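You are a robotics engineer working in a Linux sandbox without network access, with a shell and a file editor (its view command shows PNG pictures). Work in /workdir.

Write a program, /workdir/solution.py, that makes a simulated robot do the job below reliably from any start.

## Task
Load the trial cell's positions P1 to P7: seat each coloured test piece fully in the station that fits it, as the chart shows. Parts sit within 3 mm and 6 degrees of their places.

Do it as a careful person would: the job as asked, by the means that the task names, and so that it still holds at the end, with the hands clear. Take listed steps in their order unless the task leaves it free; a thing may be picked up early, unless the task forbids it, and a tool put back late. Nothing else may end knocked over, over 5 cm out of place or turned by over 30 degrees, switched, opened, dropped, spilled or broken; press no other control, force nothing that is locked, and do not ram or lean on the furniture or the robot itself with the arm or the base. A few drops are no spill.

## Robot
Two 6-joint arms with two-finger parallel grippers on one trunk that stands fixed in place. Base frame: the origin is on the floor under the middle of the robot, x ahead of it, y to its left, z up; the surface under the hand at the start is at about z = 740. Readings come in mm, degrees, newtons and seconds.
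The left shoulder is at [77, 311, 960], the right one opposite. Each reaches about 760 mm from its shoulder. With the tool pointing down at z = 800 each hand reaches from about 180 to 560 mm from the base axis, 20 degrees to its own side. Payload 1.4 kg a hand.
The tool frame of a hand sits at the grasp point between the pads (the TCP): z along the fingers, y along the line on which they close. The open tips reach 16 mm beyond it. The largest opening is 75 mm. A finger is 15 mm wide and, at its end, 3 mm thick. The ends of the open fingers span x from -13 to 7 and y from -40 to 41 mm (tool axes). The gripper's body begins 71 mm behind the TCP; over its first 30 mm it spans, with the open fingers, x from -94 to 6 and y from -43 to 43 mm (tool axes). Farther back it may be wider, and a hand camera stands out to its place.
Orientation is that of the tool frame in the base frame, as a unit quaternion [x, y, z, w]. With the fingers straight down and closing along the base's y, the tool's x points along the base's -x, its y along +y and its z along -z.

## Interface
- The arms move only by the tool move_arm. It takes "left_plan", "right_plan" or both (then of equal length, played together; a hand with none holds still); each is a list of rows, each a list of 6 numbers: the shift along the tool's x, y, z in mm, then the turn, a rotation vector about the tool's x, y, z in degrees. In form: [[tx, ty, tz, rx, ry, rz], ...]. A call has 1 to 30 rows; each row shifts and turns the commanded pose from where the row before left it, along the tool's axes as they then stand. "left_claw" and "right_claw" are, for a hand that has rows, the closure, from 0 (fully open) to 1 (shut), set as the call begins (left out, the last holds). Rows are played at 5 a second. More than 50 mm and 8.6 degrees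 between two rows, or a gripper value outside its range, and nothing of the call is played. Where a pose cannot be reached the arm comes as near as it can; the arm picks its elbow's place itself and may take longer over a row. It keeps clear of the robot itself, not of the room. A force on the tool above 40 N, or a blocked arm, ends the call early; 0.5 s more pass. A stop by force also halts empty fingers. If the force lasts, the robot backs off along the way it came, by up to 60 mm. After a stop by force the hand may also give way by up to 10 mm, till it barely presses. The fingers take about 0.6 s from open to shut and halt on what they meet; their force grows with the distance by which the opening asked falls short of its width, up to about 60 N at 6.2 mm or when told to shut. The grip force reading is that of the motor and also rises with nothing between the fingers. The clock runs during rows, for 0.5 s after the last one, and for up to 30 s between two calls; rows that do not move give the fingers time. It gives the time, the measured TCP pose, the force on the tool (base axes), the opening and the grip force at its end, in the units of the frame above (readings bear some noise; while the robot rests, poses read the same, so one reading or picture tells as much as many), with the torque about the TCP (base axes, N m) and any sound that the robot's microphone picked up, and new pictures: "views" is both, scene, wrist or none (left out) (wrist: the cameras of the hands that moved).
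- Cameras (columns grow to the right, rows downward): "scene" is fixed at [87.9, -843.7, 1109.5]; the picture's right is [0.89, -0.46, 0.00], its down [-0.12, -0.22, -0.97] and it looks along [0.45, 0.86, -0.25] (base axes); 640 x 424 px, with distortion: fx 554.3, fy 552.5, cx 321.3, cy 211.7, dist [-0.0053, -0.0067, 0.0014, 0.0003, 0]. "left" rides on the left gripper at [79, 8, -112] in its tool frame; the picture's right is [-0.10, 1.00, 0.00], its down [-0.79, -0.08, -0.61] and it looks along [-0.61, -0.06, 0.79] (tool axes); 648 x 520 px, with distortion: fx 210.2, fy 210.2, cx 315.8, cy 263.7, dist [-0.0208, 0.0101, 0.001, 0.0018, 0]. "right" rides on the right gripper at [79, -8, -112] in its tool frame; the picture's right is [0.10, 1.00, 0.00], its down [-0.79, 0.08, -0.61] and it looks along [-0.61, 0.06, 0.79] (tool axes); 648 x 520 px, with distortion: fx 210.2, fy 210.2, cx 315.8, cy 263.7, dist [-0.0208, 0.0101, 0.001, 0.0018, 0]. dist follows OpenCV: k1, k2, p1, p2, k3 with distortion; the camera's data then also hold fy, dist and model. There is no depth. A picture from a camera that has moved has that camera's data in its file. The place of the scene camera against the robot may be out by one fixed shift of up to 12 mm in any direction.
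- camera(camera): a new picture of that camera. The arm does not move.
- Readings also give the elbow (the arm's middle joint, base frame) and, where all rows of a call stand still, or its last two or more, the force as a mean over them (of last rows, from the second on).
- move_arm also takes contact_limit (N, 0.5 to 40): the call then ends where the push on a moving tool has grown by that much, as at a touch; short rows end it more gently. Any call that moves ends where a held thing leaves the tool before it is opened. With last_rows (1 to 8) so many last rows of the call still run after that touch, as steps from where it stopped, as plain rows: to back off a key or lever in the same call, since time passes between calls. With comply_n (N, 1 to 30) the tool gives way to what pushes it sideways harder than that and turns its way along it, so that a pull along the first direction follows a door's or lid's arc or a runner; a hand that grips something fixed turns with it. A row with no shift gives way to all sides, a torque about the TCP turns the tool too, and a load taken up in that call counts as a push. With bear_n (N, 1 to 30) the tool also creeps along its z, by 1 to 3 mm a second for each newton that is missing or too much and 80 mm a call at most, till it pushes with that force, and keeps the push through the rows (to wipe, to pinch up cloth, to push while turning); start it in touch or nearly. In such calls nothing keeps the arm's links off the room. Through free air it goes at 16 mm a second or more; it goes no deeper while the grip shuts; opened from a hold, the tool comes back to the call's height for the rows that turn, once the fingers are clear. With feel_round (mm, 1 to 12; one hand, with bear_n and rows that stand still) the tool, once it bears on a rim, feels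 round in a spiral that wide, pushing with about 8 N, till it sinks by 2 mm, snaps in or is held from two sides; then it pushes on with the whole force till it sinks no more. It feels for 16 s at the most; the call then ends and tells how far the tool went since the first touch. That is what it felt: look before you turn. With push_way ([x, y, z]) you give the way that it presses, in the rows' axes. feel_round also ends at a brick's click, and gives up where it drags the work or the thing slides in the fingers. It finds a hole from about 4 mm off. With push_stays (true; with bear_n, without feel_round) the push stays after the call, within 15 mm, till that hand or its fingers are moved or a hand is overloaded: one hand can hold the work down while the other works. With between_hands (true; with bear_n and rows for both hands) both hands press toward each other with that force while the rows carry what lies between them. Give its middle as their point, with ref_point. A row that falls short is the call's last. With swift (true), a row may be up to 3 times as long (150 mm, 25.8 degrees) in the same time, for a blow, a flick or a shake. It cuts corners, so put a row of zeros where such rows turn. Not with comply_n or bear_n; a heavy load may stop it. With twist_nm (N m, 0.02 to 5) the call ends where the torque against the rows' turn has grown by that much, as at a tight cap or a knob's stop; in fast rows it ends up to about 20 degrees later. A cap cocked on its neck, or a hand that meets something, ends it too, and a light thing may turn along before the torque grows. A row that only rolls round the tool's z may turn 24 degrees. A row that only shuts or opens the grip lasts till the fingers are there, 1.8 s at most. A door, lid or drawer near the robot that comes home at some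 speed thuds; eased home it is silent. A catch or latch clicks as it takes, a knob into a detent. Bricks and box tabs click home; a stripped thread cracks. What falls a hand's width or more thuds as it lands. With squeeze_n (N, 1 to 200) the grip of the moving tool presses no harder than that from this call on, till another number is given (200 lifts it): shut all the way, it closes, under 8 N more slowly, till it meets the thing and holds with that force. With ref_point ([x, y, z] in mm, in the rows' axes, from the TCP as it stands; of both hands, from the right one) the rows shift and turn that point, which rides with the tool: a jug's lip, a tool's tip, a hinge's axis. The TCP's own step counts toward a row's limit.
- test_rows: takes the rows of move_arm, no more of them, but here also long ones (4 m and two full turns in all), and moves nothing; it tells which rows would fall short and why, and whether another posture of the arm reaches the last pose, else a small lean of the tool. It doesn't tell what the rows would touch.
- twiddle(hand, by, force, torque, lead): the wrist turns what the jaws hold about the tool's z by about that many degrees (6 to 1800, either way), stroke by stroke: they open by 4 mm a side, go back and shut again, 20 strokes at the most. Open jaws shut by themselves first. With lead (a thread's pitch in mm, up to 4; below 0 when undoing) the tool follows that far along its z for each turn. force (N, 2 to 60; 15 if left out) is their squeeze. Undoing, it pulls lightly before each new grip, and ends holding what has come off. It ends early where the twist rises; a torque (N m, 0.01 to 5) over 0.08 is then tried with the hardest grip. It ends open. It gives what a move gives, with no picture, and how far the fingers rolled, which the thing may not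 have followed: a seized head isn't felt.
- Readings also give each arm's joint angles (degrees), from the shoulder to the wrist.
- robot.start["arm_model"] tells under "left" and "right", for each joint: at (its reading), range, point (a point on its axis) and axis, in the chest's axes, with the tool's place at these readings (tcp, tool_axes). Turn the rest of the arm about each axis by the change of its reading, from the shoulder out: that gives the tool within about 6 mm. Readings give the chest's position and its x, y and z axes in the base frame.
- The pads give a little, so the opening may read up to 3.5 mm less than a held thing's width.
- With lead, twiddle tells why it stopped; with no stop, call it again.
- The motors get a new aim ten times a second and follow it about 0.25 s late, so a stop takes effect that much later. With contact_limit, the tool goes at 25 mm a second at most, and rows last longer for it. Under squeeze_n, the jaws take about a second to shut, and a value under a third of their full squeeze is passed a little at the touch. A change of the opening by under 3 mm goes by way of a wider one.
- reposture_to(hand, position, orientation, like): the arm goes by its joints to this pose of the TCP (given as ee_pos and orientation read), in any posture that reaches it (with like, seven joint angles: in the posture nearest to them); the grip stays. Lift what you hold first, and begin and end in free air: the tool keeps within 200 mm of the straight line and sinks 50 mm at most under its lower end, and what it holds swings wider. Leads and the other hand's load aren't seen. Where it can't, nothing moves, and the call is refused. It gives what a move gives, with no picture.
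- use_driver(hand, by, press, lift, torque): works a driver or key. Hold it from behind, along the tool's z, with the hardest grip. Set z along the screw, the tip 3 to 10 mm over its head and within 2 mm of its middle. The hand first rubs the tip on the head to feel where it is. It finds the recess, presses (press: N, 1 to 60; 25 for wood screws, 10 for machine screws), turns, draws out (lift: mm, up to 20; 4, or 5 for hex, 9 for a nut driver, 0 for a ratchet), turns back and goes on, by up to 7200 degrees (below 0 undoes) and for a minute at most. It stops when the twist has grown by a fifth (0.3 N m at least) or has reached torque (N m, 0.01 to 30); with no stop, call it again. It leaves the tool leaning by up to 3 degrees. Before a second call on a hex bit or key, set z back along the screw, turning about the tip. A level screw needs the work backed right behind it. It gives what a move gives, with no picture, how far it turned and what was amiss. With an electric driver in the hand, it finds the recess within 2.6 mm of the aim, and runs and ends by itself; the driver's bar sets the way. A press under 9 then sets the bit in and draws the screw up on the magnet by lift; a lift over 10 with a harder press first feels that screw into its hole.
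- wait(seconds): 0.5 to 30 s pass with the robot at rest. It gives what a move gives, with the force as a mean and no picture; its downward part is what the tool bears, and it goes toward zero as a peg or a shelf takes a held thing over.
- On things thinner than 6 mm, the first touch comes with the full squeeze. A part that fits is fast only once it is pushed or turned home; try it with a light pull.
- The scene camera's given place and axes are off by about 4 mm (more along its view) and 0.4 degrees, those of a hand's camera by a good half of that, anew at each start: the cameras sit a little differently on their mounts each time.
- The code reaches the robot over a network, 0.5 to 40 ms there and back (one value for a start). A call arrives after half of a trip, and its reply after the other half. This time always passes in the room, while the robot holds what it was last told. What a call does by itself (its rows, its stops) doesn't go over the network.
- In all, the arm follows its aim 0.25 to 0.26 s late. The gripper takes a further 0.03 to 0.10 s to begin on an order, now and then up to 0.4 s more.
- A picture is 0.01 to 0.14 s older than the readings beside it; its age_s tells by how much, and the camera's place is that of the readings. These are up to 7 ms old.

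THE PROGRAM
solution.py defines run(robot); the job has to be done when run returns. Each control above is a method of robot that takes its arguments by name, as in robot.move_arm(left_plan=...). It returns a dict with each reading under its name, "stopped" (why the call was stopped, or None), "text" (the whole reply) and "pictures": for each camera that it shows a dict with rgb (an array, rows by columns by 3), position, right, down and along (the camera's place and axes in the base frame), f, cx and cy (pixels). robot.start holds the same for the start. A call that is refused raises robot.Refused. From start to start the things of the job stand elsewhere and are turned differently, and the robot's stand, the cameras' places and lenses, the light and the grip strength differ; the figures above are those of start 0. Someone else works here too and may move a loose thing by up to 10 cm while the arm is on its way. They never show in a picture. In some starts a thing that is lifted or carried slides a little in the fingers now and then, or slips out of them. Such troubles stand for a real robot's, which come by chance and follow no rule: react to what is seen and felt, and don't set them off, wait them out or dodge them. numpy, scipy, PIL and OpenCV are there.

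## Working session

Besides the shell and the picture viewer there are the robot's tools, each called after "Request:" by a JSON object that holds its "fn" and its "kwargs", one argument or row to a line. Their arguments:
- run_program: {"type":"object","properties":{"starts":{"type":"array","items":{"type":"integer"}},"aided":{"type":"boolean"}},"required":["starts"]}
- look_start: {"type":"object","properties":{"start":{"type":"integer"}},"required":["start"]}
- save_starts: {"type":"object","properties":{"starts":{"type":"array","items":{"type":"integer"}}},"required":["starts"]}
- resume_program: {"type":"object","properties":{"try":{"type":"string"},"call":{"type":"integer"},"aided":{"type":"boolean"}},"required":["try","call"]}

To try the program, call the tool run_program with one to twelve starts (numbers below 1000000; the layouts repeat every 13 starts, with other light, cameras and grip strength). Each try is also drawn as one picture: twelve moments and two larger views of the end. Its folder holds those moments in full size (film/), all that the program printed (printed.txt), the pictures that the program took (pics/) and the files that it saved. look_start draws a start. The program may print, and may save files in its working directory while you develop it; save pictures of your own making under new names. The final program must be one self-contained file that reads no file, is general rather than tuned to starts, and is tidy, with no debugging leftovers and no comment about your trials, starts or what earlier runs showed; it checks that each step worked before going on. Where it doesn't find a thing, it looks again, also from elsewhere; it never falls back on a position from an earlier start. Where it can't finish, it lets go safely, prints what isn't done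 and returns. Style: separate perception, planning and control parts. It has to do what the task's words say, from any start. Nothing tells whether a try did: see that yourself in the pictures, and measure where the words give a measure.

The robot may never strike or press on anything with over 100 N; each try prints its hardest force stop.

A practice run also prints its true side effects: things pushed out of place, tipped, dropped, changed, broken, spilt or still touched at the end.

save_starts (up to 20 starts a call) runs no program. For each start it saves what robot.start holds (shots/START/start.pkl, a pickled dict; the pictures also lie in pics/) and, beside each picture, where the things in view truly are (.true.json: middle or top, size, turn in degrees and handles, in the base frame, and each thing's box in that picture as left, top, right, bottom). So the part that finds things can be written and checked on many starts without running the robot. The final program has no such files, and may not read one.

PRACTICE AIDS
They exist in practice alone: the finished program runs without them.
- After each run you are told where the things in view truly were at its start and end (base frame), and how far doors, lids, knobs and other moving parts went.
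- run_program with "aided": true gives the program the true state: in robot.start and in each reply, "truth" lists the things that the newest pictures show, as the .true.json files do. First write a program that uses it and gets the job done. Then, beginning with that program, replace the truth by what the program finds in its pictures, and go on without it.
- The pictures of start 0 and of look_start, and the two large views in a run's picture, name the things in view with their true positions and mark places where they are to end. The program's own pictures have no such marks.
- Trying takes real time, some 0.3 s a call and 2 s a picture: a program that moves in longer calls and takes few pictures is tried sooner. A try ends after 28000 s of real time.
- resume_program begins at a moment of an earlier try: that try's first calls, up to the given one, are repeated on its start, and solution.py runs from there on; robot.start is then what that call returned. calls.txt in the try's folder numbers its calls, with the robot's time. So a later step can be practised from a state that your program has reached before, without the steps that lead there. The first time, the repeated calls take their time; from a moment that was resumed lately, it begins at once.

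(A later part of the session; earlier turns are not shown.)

Request:
{"fn": "run_program", "kwargs": {
  "starts": [5,7,9,12],
  "aided": true
}}

```text
start 5: the program ran to its end; ended at 398 s after 191 calls; force stops 0; side effects: none; picture: runs/013_start5/film.png
truly, at the start (base frame, mm): round slug middle [652.0, 311.0, 767.0], turned -98.0 degrees; square block middle [520.0, -314.0, 767.0], turned -32.0 degrees; hollow bush middle [426.0, -277.0, 762.0], turned -148.0 degrees; hexagon plug middle [481.0, 404.0, 768.0], turned 7.0 degrees; short shaft middle [458.0, 327.0, 755.0], turned 96.0 degrees; flat key middle [547.0, 436.0, 764.0], turned 105.0 degrees; two-hole link middle [507.0, -455.0, 751.0], turned -72.0 degrees
truly, at the end (base frame, mm): round slug middle [652.0, 311.0, 767.0], turned -98.0 degrees; square block middle [520.0, -314.0, 767.0], turned -32.0 degrees; hollow bush middle [426.0, -277.0, 762.0], turned -148.0 degrees; hexagon plug middle [481.0, 404.0, 768.0], turned 7.0 degrees; short shaft middle [458.0, 327.0, 755.0], turned 96.0 degrees; flat key middle [547.0, 436.0, 764.0], turned 105.0 degrees; two-hole link middle [507.0, -455.0, 751.0], turned -72.0 degrees

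start 7: the program ran to its end; ended at 398 s after 193 calls; force stops 0; side effects: none; picture: runs/013_start7/film.png
truly, at the start (base frame, mm): round slug middle [486.0, 353.0, 767.0], turned -164.0 degrees; square block middle [511.0, -392.0, 767.0], turned -53.0 degrees; hollow bush middle [666.0, -398.0, 762.0], turned 66.0 degrees; hexagon plug middle [532.0, 205.0, 768.0], turned -66.0 degrees; short shaft middle [397.0, 275.0, 755.0], turned 128.0 degrees; flat key middle [651.0, 186.0, 764.0], turned -93.0 degrees; two-hole link middle [400.0, -211.0, 751.0], turned -152.0 degrees
truly, at the end (base frame, mm): round slug middle [486.0, 353.0, 767.0], turned -164.0 degrees; square block middle [511.0, -392.0, 767.0], turned -53.0 degrees; hollow bush middle [666.0, -398.0, 762.0], turned 66.0 degrees; hexagon plug middle [532.0, 205.0, 768.0], turned -66.0 degrees; short shaft middle [397.0, 275.0, 755.0], turned 128.0 degrees; flat key middle [651.0, 186.0, 764.0], turned -93.0 degrees; two-hole link middle [400.0, -211.0, 751.0], turned -152.0 degrees

start 9: the program ran to its end; ended at 388 s after 171 calls; force stops 0; side effects: none; picture: runs/013_start9/film.png
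truly, at the start (base frame, mm): round slug middle [459.0, 203.0, 767.0], turned -150.0 degrees; square block middle [547.0, -393.0, 767.0], turned 150.0 degrees; hollow bush middle [457.0, -376.0, 762.0], turned 74.0 degrees; hexagon plug middle [610.0, 205.0, 768.0], turned -119.0 degrees; short shaft middle [409.0, -13.0, 755.0], turned 93.0 degrees; flat key middle [450.0, 270.0, 764.0], turned 157.0 degrees; two-hole link middle [624.0, -506.0, 751.0], turned -179.0 degrees
truly, at the end (base frame, mm): round slug middle [459.0, 203.0, 767.0], turned -150.0 degrees; square block middle [547.0, -393.0, 767.0], turned 150.0 degrees; hollow bush middle [457.0, -376.0, 762.0], turned 74.0 degrees; hexagon plug middle [610.0, 205.0, 768.0], turned -119.0 degrees; short shaft middle [409.0, -13.0, 755.0], turned 93.0 degrees; flat key middle [450.0, 270.0, 764.0], turned 157.0 degrees; two-hole link middle [624.0, -506.0, 751.0], turned -179.0 degrees

start 12: the program ran to its end; ended at 378 s after 171 calls; force stops 0; side effects: none; picture: runs/013_start12/film.png
truly, at the start (base frame, mm): round slug middle [504.0, 293.0, 767.0], turned 116.0 degrees; square block middle [566.0, -324.0, 767.0], turned 49.0 degrees; hollow bush middle [532.0, -417.0, 762.0], turned 34.0 degrees; hexagon plug middle [349.0, 140.0, 768.0], turned 175.0 degrees; short shaft middle [306.0, 379.0, 755.0], turned 69.0 degrees; flat key middle [412.0, 308.0, 764.0], turned 45.0 degrees; two-hole link middle [449.0, -213.0, 751.0], turned 86.0 degrees
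truly, at the end (base frame, mm): round slug middle [504.0, 293.0, 767.0], turned 116.0 degrees; square block middle [566.0, -324.0, 767.0], turned 49.0 degrees; hollow bush middle [532.0, -417.0, 762.0], turned 34.0 degrees; hexagon plug middle [349.0, 140.0, 768.0], turned 175.0 degrees; short shaft middle [306.0, 379.0, 755.0], turned 69.0 degrees; flat key middle [412.0, 308.0, 764.0], turned 45.0 degrees; two-hole link middle [449.0, -213.0, 751.0], turned 86.0 degrees
```

```bash
cd /workdir; ls; wc -l src/*.py; ls runs | tail -20
```

```text
dev
pics
runs
shots
solution.py
src
src_v1
start0
v
  199 src/10_geometry.py
  312 src/20_models.py
  447 src/30_vision.py
  144 src/35_observer.py
  285 src/40_planning.py
  151 src/50_control.py
  187 src/55_hand.py
  138 src/60_job.py
 1863 total
002_start1
003_start10
004_start10
005_start10
007_start3
007_start5
008_start3
008_start5
008_start7
009_start3
009_start5
010_start4
010_start5
011_start5
012_start5
013_start12
013_start5
013_start7
013_start9
```

```bash
cd /workdir; cat src/00*.py src/10_geometry.py src/50_control.py
```

```text
"""Load the trial cell: seat the seven test pieces in their stations P1 to P7.

Lengths are in mm and angles in degrees; poses are 4 x 4 matrices. The work is planned in the cell
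frame: its origin is on the plate between P3 and P5, x points to the rail, y to P1, z up.
The file has six parts: geometry, models, perception, planning, control and the job itself.
"""
from dataclasses import dataclass, field
from functools import cached_property

import cv2
import numpy as np
from numpy.linalg import inv, norm
from scipy.spatial import ConvexHull
from scipy.spatial.transform import Rotation

# ======================================================================================== geometry

X, Y, Z = range(3)
EYE = np.eye(4)
UP = np.array([0., 0., 1.])


def unit(vectors):
    return vectors / np.maximum(norm(vectors, axis=-1, keepdims=True), 1e-9)


def dot(a, b):
    return (a * b).sum(-1)


def ramp(value, zero, one):
    """Rises from 0 to 1 as the value goes from `zero` to `one`."""
    return np.clip((value - zero) / (one - zero), 0, 1)


def shift(x=0., y=0., z=0.):
    offset = np.stack(np.broadcast_arrays(x, y, z), -1)
    pose = np.tile(EYE, offset.shape[:-1] + (1, 1))
    pose[..., :3, 3] = offset
    return pose


def spin(axis, degrees):
    angle = np.radians(degrees)
    i, j = (axis + 1) % 3, (axis + 2) % 3
    pose = np.tile(EYE, np.shape(angle) + (1, 1))
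    pose[..., i, i] = pose[..., j, j] = np.cos(angle)
    pose[..., j, i], pose[..., i, j] = np.sin(angle), -np.sin(angle)
    return pose


def pose_of(vector):
    """Pose from six numbers: a shift and a rotation vector."""
    vector = np.asarray(vector, float)
    pose = shift(vector[..., 0], vector[..., 1], vector[..., 2])
    turns = Rotation.from_rotvec(vector[..., 3:].reshape(-1, 3), degrees=True)
    pose[..., :3, :3] = turns.as_matrix().reshape(vector.shape[:-1] + (3, 3))
    return pose


def vector_of(pose):
    turns = Rotation.from_matrix(pose[..., :3, :3].reshape(-1, 3, 3)).as_rotvec(degrees=True)
    return np.concatenate([pose[..., :3, 3], turns.reshape(pose.shape[:-2] + (3,))], -1)


def carry(pose, points):
    return points @ np.swapaxes(pose[..., :3, :3], -1, -2) + pose[..., None, :3, 3]


def moved(pose, offset):
    """The pose shifted by an offset that is given in the outer frame."""
    return shift(*np.moveaxis(np.asarray(offset, float), -1, 0)) @ pose


def spread(*deviations):
    return np.diag(np.square(np.array(deviations, float)))


def with_slopes(function, values, step=.01):
    """A function's result at the values, and its slopes against each of them."""
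    count = values.shape[-1]
    results = function(values[..., None, :] + step * np.eye(count + 1, count, -1))
    return results[..., 0, :], np.swapaxes(results[..., 1:, :] - results[..., :1, :], -1, -2) / step


def least_squares(slopes, wanted, noise, freedom):
    """The change for which slopes @ change comes nearest to what is wanted, each in its own measure."""
    gain = spread(*freedom) @ slopes.T
    return gain @ np.linalg.solve(slopes @ gain + spread(*noise), wanted)


SIDES = {"left": 1, "right": -1}
JOINT_RANGE = np.array([[-148, -88, 22, -88, 2, -118], [173, 118, 175, 88, 178, 118]], float)
PARKED = np.array([-33., 6., 93., 81., 90., -32.])
SHOULDER, SHOULDER_OUT = np.array([60., 300., 960.]), 20.
UPPER_ARM, FOREARM, FOREARM_RISE, WRIST_LINK = 264., 245., 60., 74.
WRIST_TO_TOOL = shift(166.3, 0, -44) @ spin(Y, 90)


def other_hand(hand):
    return "left" if hand == "right" else "right"


def shoulder_of(hand):
    return SHOULDER * [1, SIDES[hand], 1]


def arm_frames(hand, joints):
    """Base-frame poses of the elbow, the two wrist joints and the tool."""
    side, q = SIDES[hand], np.moveaxis(np.asarray(joints, float), -1, 0)
    upper = shift(*shoulder_of(hand)) @ spin(Z, -side * q[0]) @ shift(SHOULDER_OUT) @ spin(Y, q[1])
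    elbow = upper @ shift(z=UPPER_ARM) @ spin(Y, q[2] - 90)
    bend = elbow @ shift(FOREARM, 0, FOREARM_RISE) @ spin(Y, q[3])
    wrist = bend @ shift(WRIST_LINK) @ spin(Z, side * (q[4] - 90))
    return elbow, bend, wrist, wrist @ spin(X, -side * q[5]) @ WRIST_TO_TOOL


def tool_at(hand, joints):
    return arm_frames(hand, joints)[-1]


def joints_for(hand, tool):
    """Joint angles for base-frame tool poses; NaN where the arm is too short."""
    side = SIDES[hand]
    wrist = tool @ inv(WRIST_TO_TOOL)
    x, y, z = np.moveaxis(wrist[..., :3, 3] - shoulder_of(hand), -1, 0)
    heading = np.degrees(np.arctan2(y, x))
    local = spin(Z, -heading) @ wrist
    pitch = np.arctan2(-local[..., 2, 0], local[..., 0, 0])
    yaw = np.arcsin(np.clip(local[..., 1, 0], -1, 1))
    roll = np.arctan2(-local[..., 1, 2], local[..., 1, 1])
    out = np.hypot(x, y) - SHOULDER_OUT - WRIST_LINK * np.cos(pitch)
    up = z + WRIST_LINK * np.sin(pitch)
    lower = np.hypot(FOREARM, FOREARM_RISE)
    cosine = (out ** 2 + up ** 2 - UPPER_ARM ** 2 - lower ** 2) / (2 * UPPER_ARM * lower)
    fold = np.arccos(np.where(np.abs(cosine) <= 1, cosine, np.nan))
    lean = np.arctan2(out, up) - np.arctan2(lower * np.sin(fold), UPPER_ARM + lower * cosine)
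    elbow = fold + np.arctan2(FOREARM_RISE, FOREARM)
    rest = [lean, elbow, pitch - lean - elbow + np.pi / 2, np.pi / 2 + side * yaw, -side * roll]
    return np.stack([-side * heading, *np.degrees(rest)], -1)


def joint_room(joints):
    """Distance of the tightest joint from the end of its range; below 0 if out of reach."""
    room = np.minimum(joints - JOINT_RANGE[0], JOINT_RANGE[1] - joints).min(-1)
    return np.nan_to_num(room, nan=-1.)


class Solid:
    """A convex body, given by points that span it."""

    def __init__(self, corners, planes=None):
        if planes is None:
            planes = np.unique(ConvexHull(corners).equations.round(4), axis=0)
        self.corners, self.planes = corners, planes
        self.low, self.high = corners.min(0), corners.max(0)
        self.middle = (self.low + self.high) / 2
        self.radius = norm(corners - self.middle, axis=1).max()

    def placed(self, pose):
        return Solid(carry(pose, self.corners), self.planes @ inv(pose))

    def distance(self, points):
        """A lower bound of the distance from the body; below 0 inside it."""
        return (points @ self.planes[:, :3].T + self.planes[:, 3]).max(-1)

    def hides(self, eye, points):
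        """Whether the body stands between each point and the eye."""
        length = norm(eye - points, axis=1)
        way, toward = (eye - points) / length[:, None], self.middle - points
        nearest = np.clip(dot(toward, way), 0, length)[:, None] * way
        hidden = norm(toward - nearest, axis=1) < self.radius
        if hidden.any():
            slope = way[hidden] @ self.planes[:, :3].T
            slope[np.abs(slope) < 1e-9] = 1e-9
            meet = -(points[hidden] @ self.planes[:, :3].T + self.planes[:, 3]) / slope
            enter = np.where(slope < 0, meet, 0).max(1)
            leave = np.minimum(np.where(slope > 0, meet, np.inf).min(1), length[hidden])
            hidden[hidden] = leave > np.maximum(enter, 1.5)
        return hidden


def circle(radius, corners=32, phase=0.):
    angles = np.radians(phase) + 2 * np.pi * np.arange(corners) / corners
    return radius * np.c_[np.cos(angles), np.sin(angles)]


def rectangle(length, width, cut=0.):
    a, b = length / 2, width / 2
    half = [[a, cut - b], [a, b - cut], [a - cut, b], [cut - a, b]] if cut else [[a, -b], [a, b]]
    return np.vstack([half, -np.array(half)])


def at_height(outline, z):
    return np.c_[outline, np.full(len(outline), float(z))]


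def block(xs, ys, zs):
    return Solid(np.array([[x, y, z] for x in xs for y in ys for z in zs], float))


# ========================================================================================= control

STIFFNESS = np.array([1400., 1400., 1400., 700., 175., 175.])   # N mm per degree
STICKING = np.array([.55, 1.8, 1.3, 1.05, 1., .8])    # how far a command must lead each joint to start it
SLIDING = np.array([.35, 1.65, 1., 1., .75, .75])     # and to keep it going
SHAKE = STICKING * [1, 1, -1, 1, 1, 1]
WRIST = np.array([0, 0, 0, 1, 1, 1])
TAP_GAIN = np.array([1, 1, 1, .55, .4, .33])          # turn of a joint per degree by which a tap exceeds its friction
STILL = [0.] * 6


class Mishap(Exception):
    """A step did not go as planned; the job looks again and goes on from what it finds."""


def resampled(path, costs, parts):
    """Points at these fractions of a path, measured by the costs of its steps."""
    way = np.r_[0, np.cumsum(costs + 1e-9)]
    return np.stack([np.interp(parts * way[-1], way, column) for column in path.T], -1)


def joints_in(reply, hand):
    """The joint angles that best fit both the rounded angles and the noisy pose of a reply."""
    tool = shift(*reply[f"{hand}_ee_pos"])
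    tool[:3, :3] = Rotation.from_quat(reply[f"{hand}_orientation"]).as_matrix()
    joints = np.delete(reply[f"{hand}_joint angles"], 2)
    miss, slopes = with_slopes(lambda trials: vector_of(inv(tool) @ tool_at(hand, trials)), joints)
    return joints - least_squares(slopes, miss, [.15] * 3 + [.07] * 3, [.03] * 6)


class Arm:
    """One soft arm, driven by its joint readings against the friction in its joints."""

    def __init__(self, robot, hand):
        self.robot, self.hand = robot, hand
        self.droop = np.array([0, .4, .3, -.05, 0, 0])     # where the joints come to rest, from the command
        self.taps = np.tile([0, 0, 0, 1.3, 1.05, 1.], (2, 1))   # the least tap that turns each joint, either way
        self.weight, self.gripped = 0., None               # of the held piece, and the opening on it
        self.read(robot.start)
        self.anchor()

    @property
    def lag(self):
        return np.clip(self.joints - self.command, -1.5 * STICKING, 1.5 * STICKING)

    def bend(self, joints, force):
        """How far the joints give under a force on the tool (N, base axes)."""
        slopes = with_slopes(lambda trials: tool_at(self.hand, trials)[..., :3, 3], joints)[1]
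        return np.degrees(force @ slopes) / STIFFNESS

    def rest_command(self, joints):
        """The command under which the joints stand at these angles with no help from friction."""
        return joints - self.droop - self.bend(joints, -self.weight * UP)

    # ---- talking to the robot

    def read(self, reply):
        self.joints, self.opening = joints_in(reply, self.hand), reply[f"{self.hand}_gripper_width"]
        self.reply = reply

    def anchor(self):
        """Sets the commanded pose, which the robot does not tell, to a known one."""
        turn = np.round(self.reply[f"{self.hand}_orientation"], 2)
        self.commanded = shift(*self.reply[f"{self.hand}_ee_pos"])
        self.commanded[:3, :3] = Rotation.from_quat(turn).as_matrix()
        self.command = joints_for(self.hand, self.commanded)
        self.read(self.robot.reposture_to(hand=self.hand, position=self.commanded[:3, 3].tolist(),
                                          orientation=turn.tolist(), like=self.reply[f"{self.hand}_joint angles"]))

    def send(self, rows, **options):
        for first in range(0, len(rows), 30):
            self.read(self.robot.move_arm(**{f"{self.hand}_plan": rows[first:first + 30]}, **options))
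            dbg("sent", self)
            if self.reply["stopped"]:
                self.command, self.commanded = self.joints, tool_at(self.hand, self.joints)
                raise Mishap(f"the {self.hand} arm was stopped: {self.reply['stopped']}")
        if self.gripped is not None and self.opening < self.gripped / 2:
            raise Mishap(f"the {self.hand} hand has lost its piece")

    def play(self, commands):
        """Sends joint commands, one a row. The robot keeps two decimals of a row, so these are summed."""
        commands = np.clip(commands, JOINT_RANGE[0] - [0, 0, 4, 0, 0, 0], JOINT_RANGE[1])
        rows = []
        for aim in tool_at(self.hand, commands):
            start = self.commanded
            change = vector_of(inv(start) @ aim)
            count = int(max(norm(change[:3]) / 49, norm(change[3:]) / 8.4)) + 1
            for part in range(1, count + 1):
                rows.append(vector_of(inv(self.commanded) @ start @ pose_of(change * part / count)).round(2).tolist())
                self.commanded = self.commanded @ pose_of(rows[-1])
        self.command = commands[-1]
        self.send(rows)

    # ---- moving against friction

    def follow(self, path, speed=1.):
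        """Goes along a joint path, with the commands leading by what friction takes."""
        steps = np.diff(tool_at(self.hand, path)[:, :3, 3], axis=0)
        costs = np.maximum(norm(steps, axis=1) / 30, norm(np.diff(path, axis=0), axis=1) / 5.5) / speed
        count = int(costs.sum()) + 4
        pace = np.minimum(np.minimum(np.arange(count) + 1, np.arange(count)[::-1] + .5), 3)
        aims = resampled(path, costs, np.r_[0, np.cumsum(pace)] / pace.sum())
        ways = np.clip(np.diff(aims, axis=0) / (.03 * pace[:, None]), -1, 1)
        commands = self.rest_command(aims[1:]) + ways * SLIDING
        self.play(np.vstack([commands, commands[-1]]))
        dbg("follow", self, path, ways[-1])

    def creep(self, path, strength, calming=8):
        """Goes along a joint path, a point a row, with a dying shake that frees the joints from friction."""
        aims = self.rest_command(np.vstack([path, np.repeat(path[-1:], calming, 0)]))
        sizes = np.r_[np.full(len(path), strength), np.linspace(strength, .55, calming + 1)[1:]]
        beats = sizes * (-1) ** (np.arange(len(aims)) // 2)
        self.play(np.vstack([aims + beats[:, None] * SHAKE, aims[-1]]))
        dbg("creep", self, path, strength)

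    def settle(self, joints):
        """Comes to rest at these joint angles, in free air."""
        self.creep(joints[None], 1.25, 11)
        self.droop += .25 * np.clip(self.joints - joints, -.6, .6)

    def tap(self, change):
        """Turns the wrist joints a little by one short pulse, and learns how hard a pulse must be."""
        change = np.clip(change, -.6, .6) * WRIST * (np.abs(change) > .05)
        way, before, rest = np.sign(change), self.joints, self.rest_command(self.joints)
        which = (way > 0).astype(int), np.arange(6)
        self.play(np.array([rest + way * self.taps[which] + change / TAP_GAIN, rest + change]))
        dbg("tap", self, change, self.taps[which], before)
        self.taps[which] += np.clip(.6 * way * (before + change - self.joints) / TAP_GAIN, -.4, .4)

    def swing(self, angle):
        """Turns the shoulder alone, slowly; friction holds the other joints as they are."""
        parts = np.linspace(0, 1, int(abs(angle) / .35) + 3)[:, None]
        before, shoulder = self.joints, np.eye(6)[1]
        self.play(self.rest_command(self.joints + parts * angle * shoulder) + np.sign(angle) * SLIDING * shoulder)
        dbg("swing", self, angle, before)

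    def relax(self):
        """Stops pressing, without moving."""
        self.play(self.rest_command(self.joints[None]))

    def open(self, opening):
        self.weight, self.gripped = 0., None
        self.send([STILL], **{f"{self.hand}_claw": 1 - min(opening / FULL_OPENING, 1)})

    def grip(self):
        self.send([STILL], **{f"{self.hand}_claw": 1.})

    def picture(self):
        return self.robot.camera(camera=self.hand)["pictures"][self.hand]cat: 'src/00*.py': No such file or directory
```

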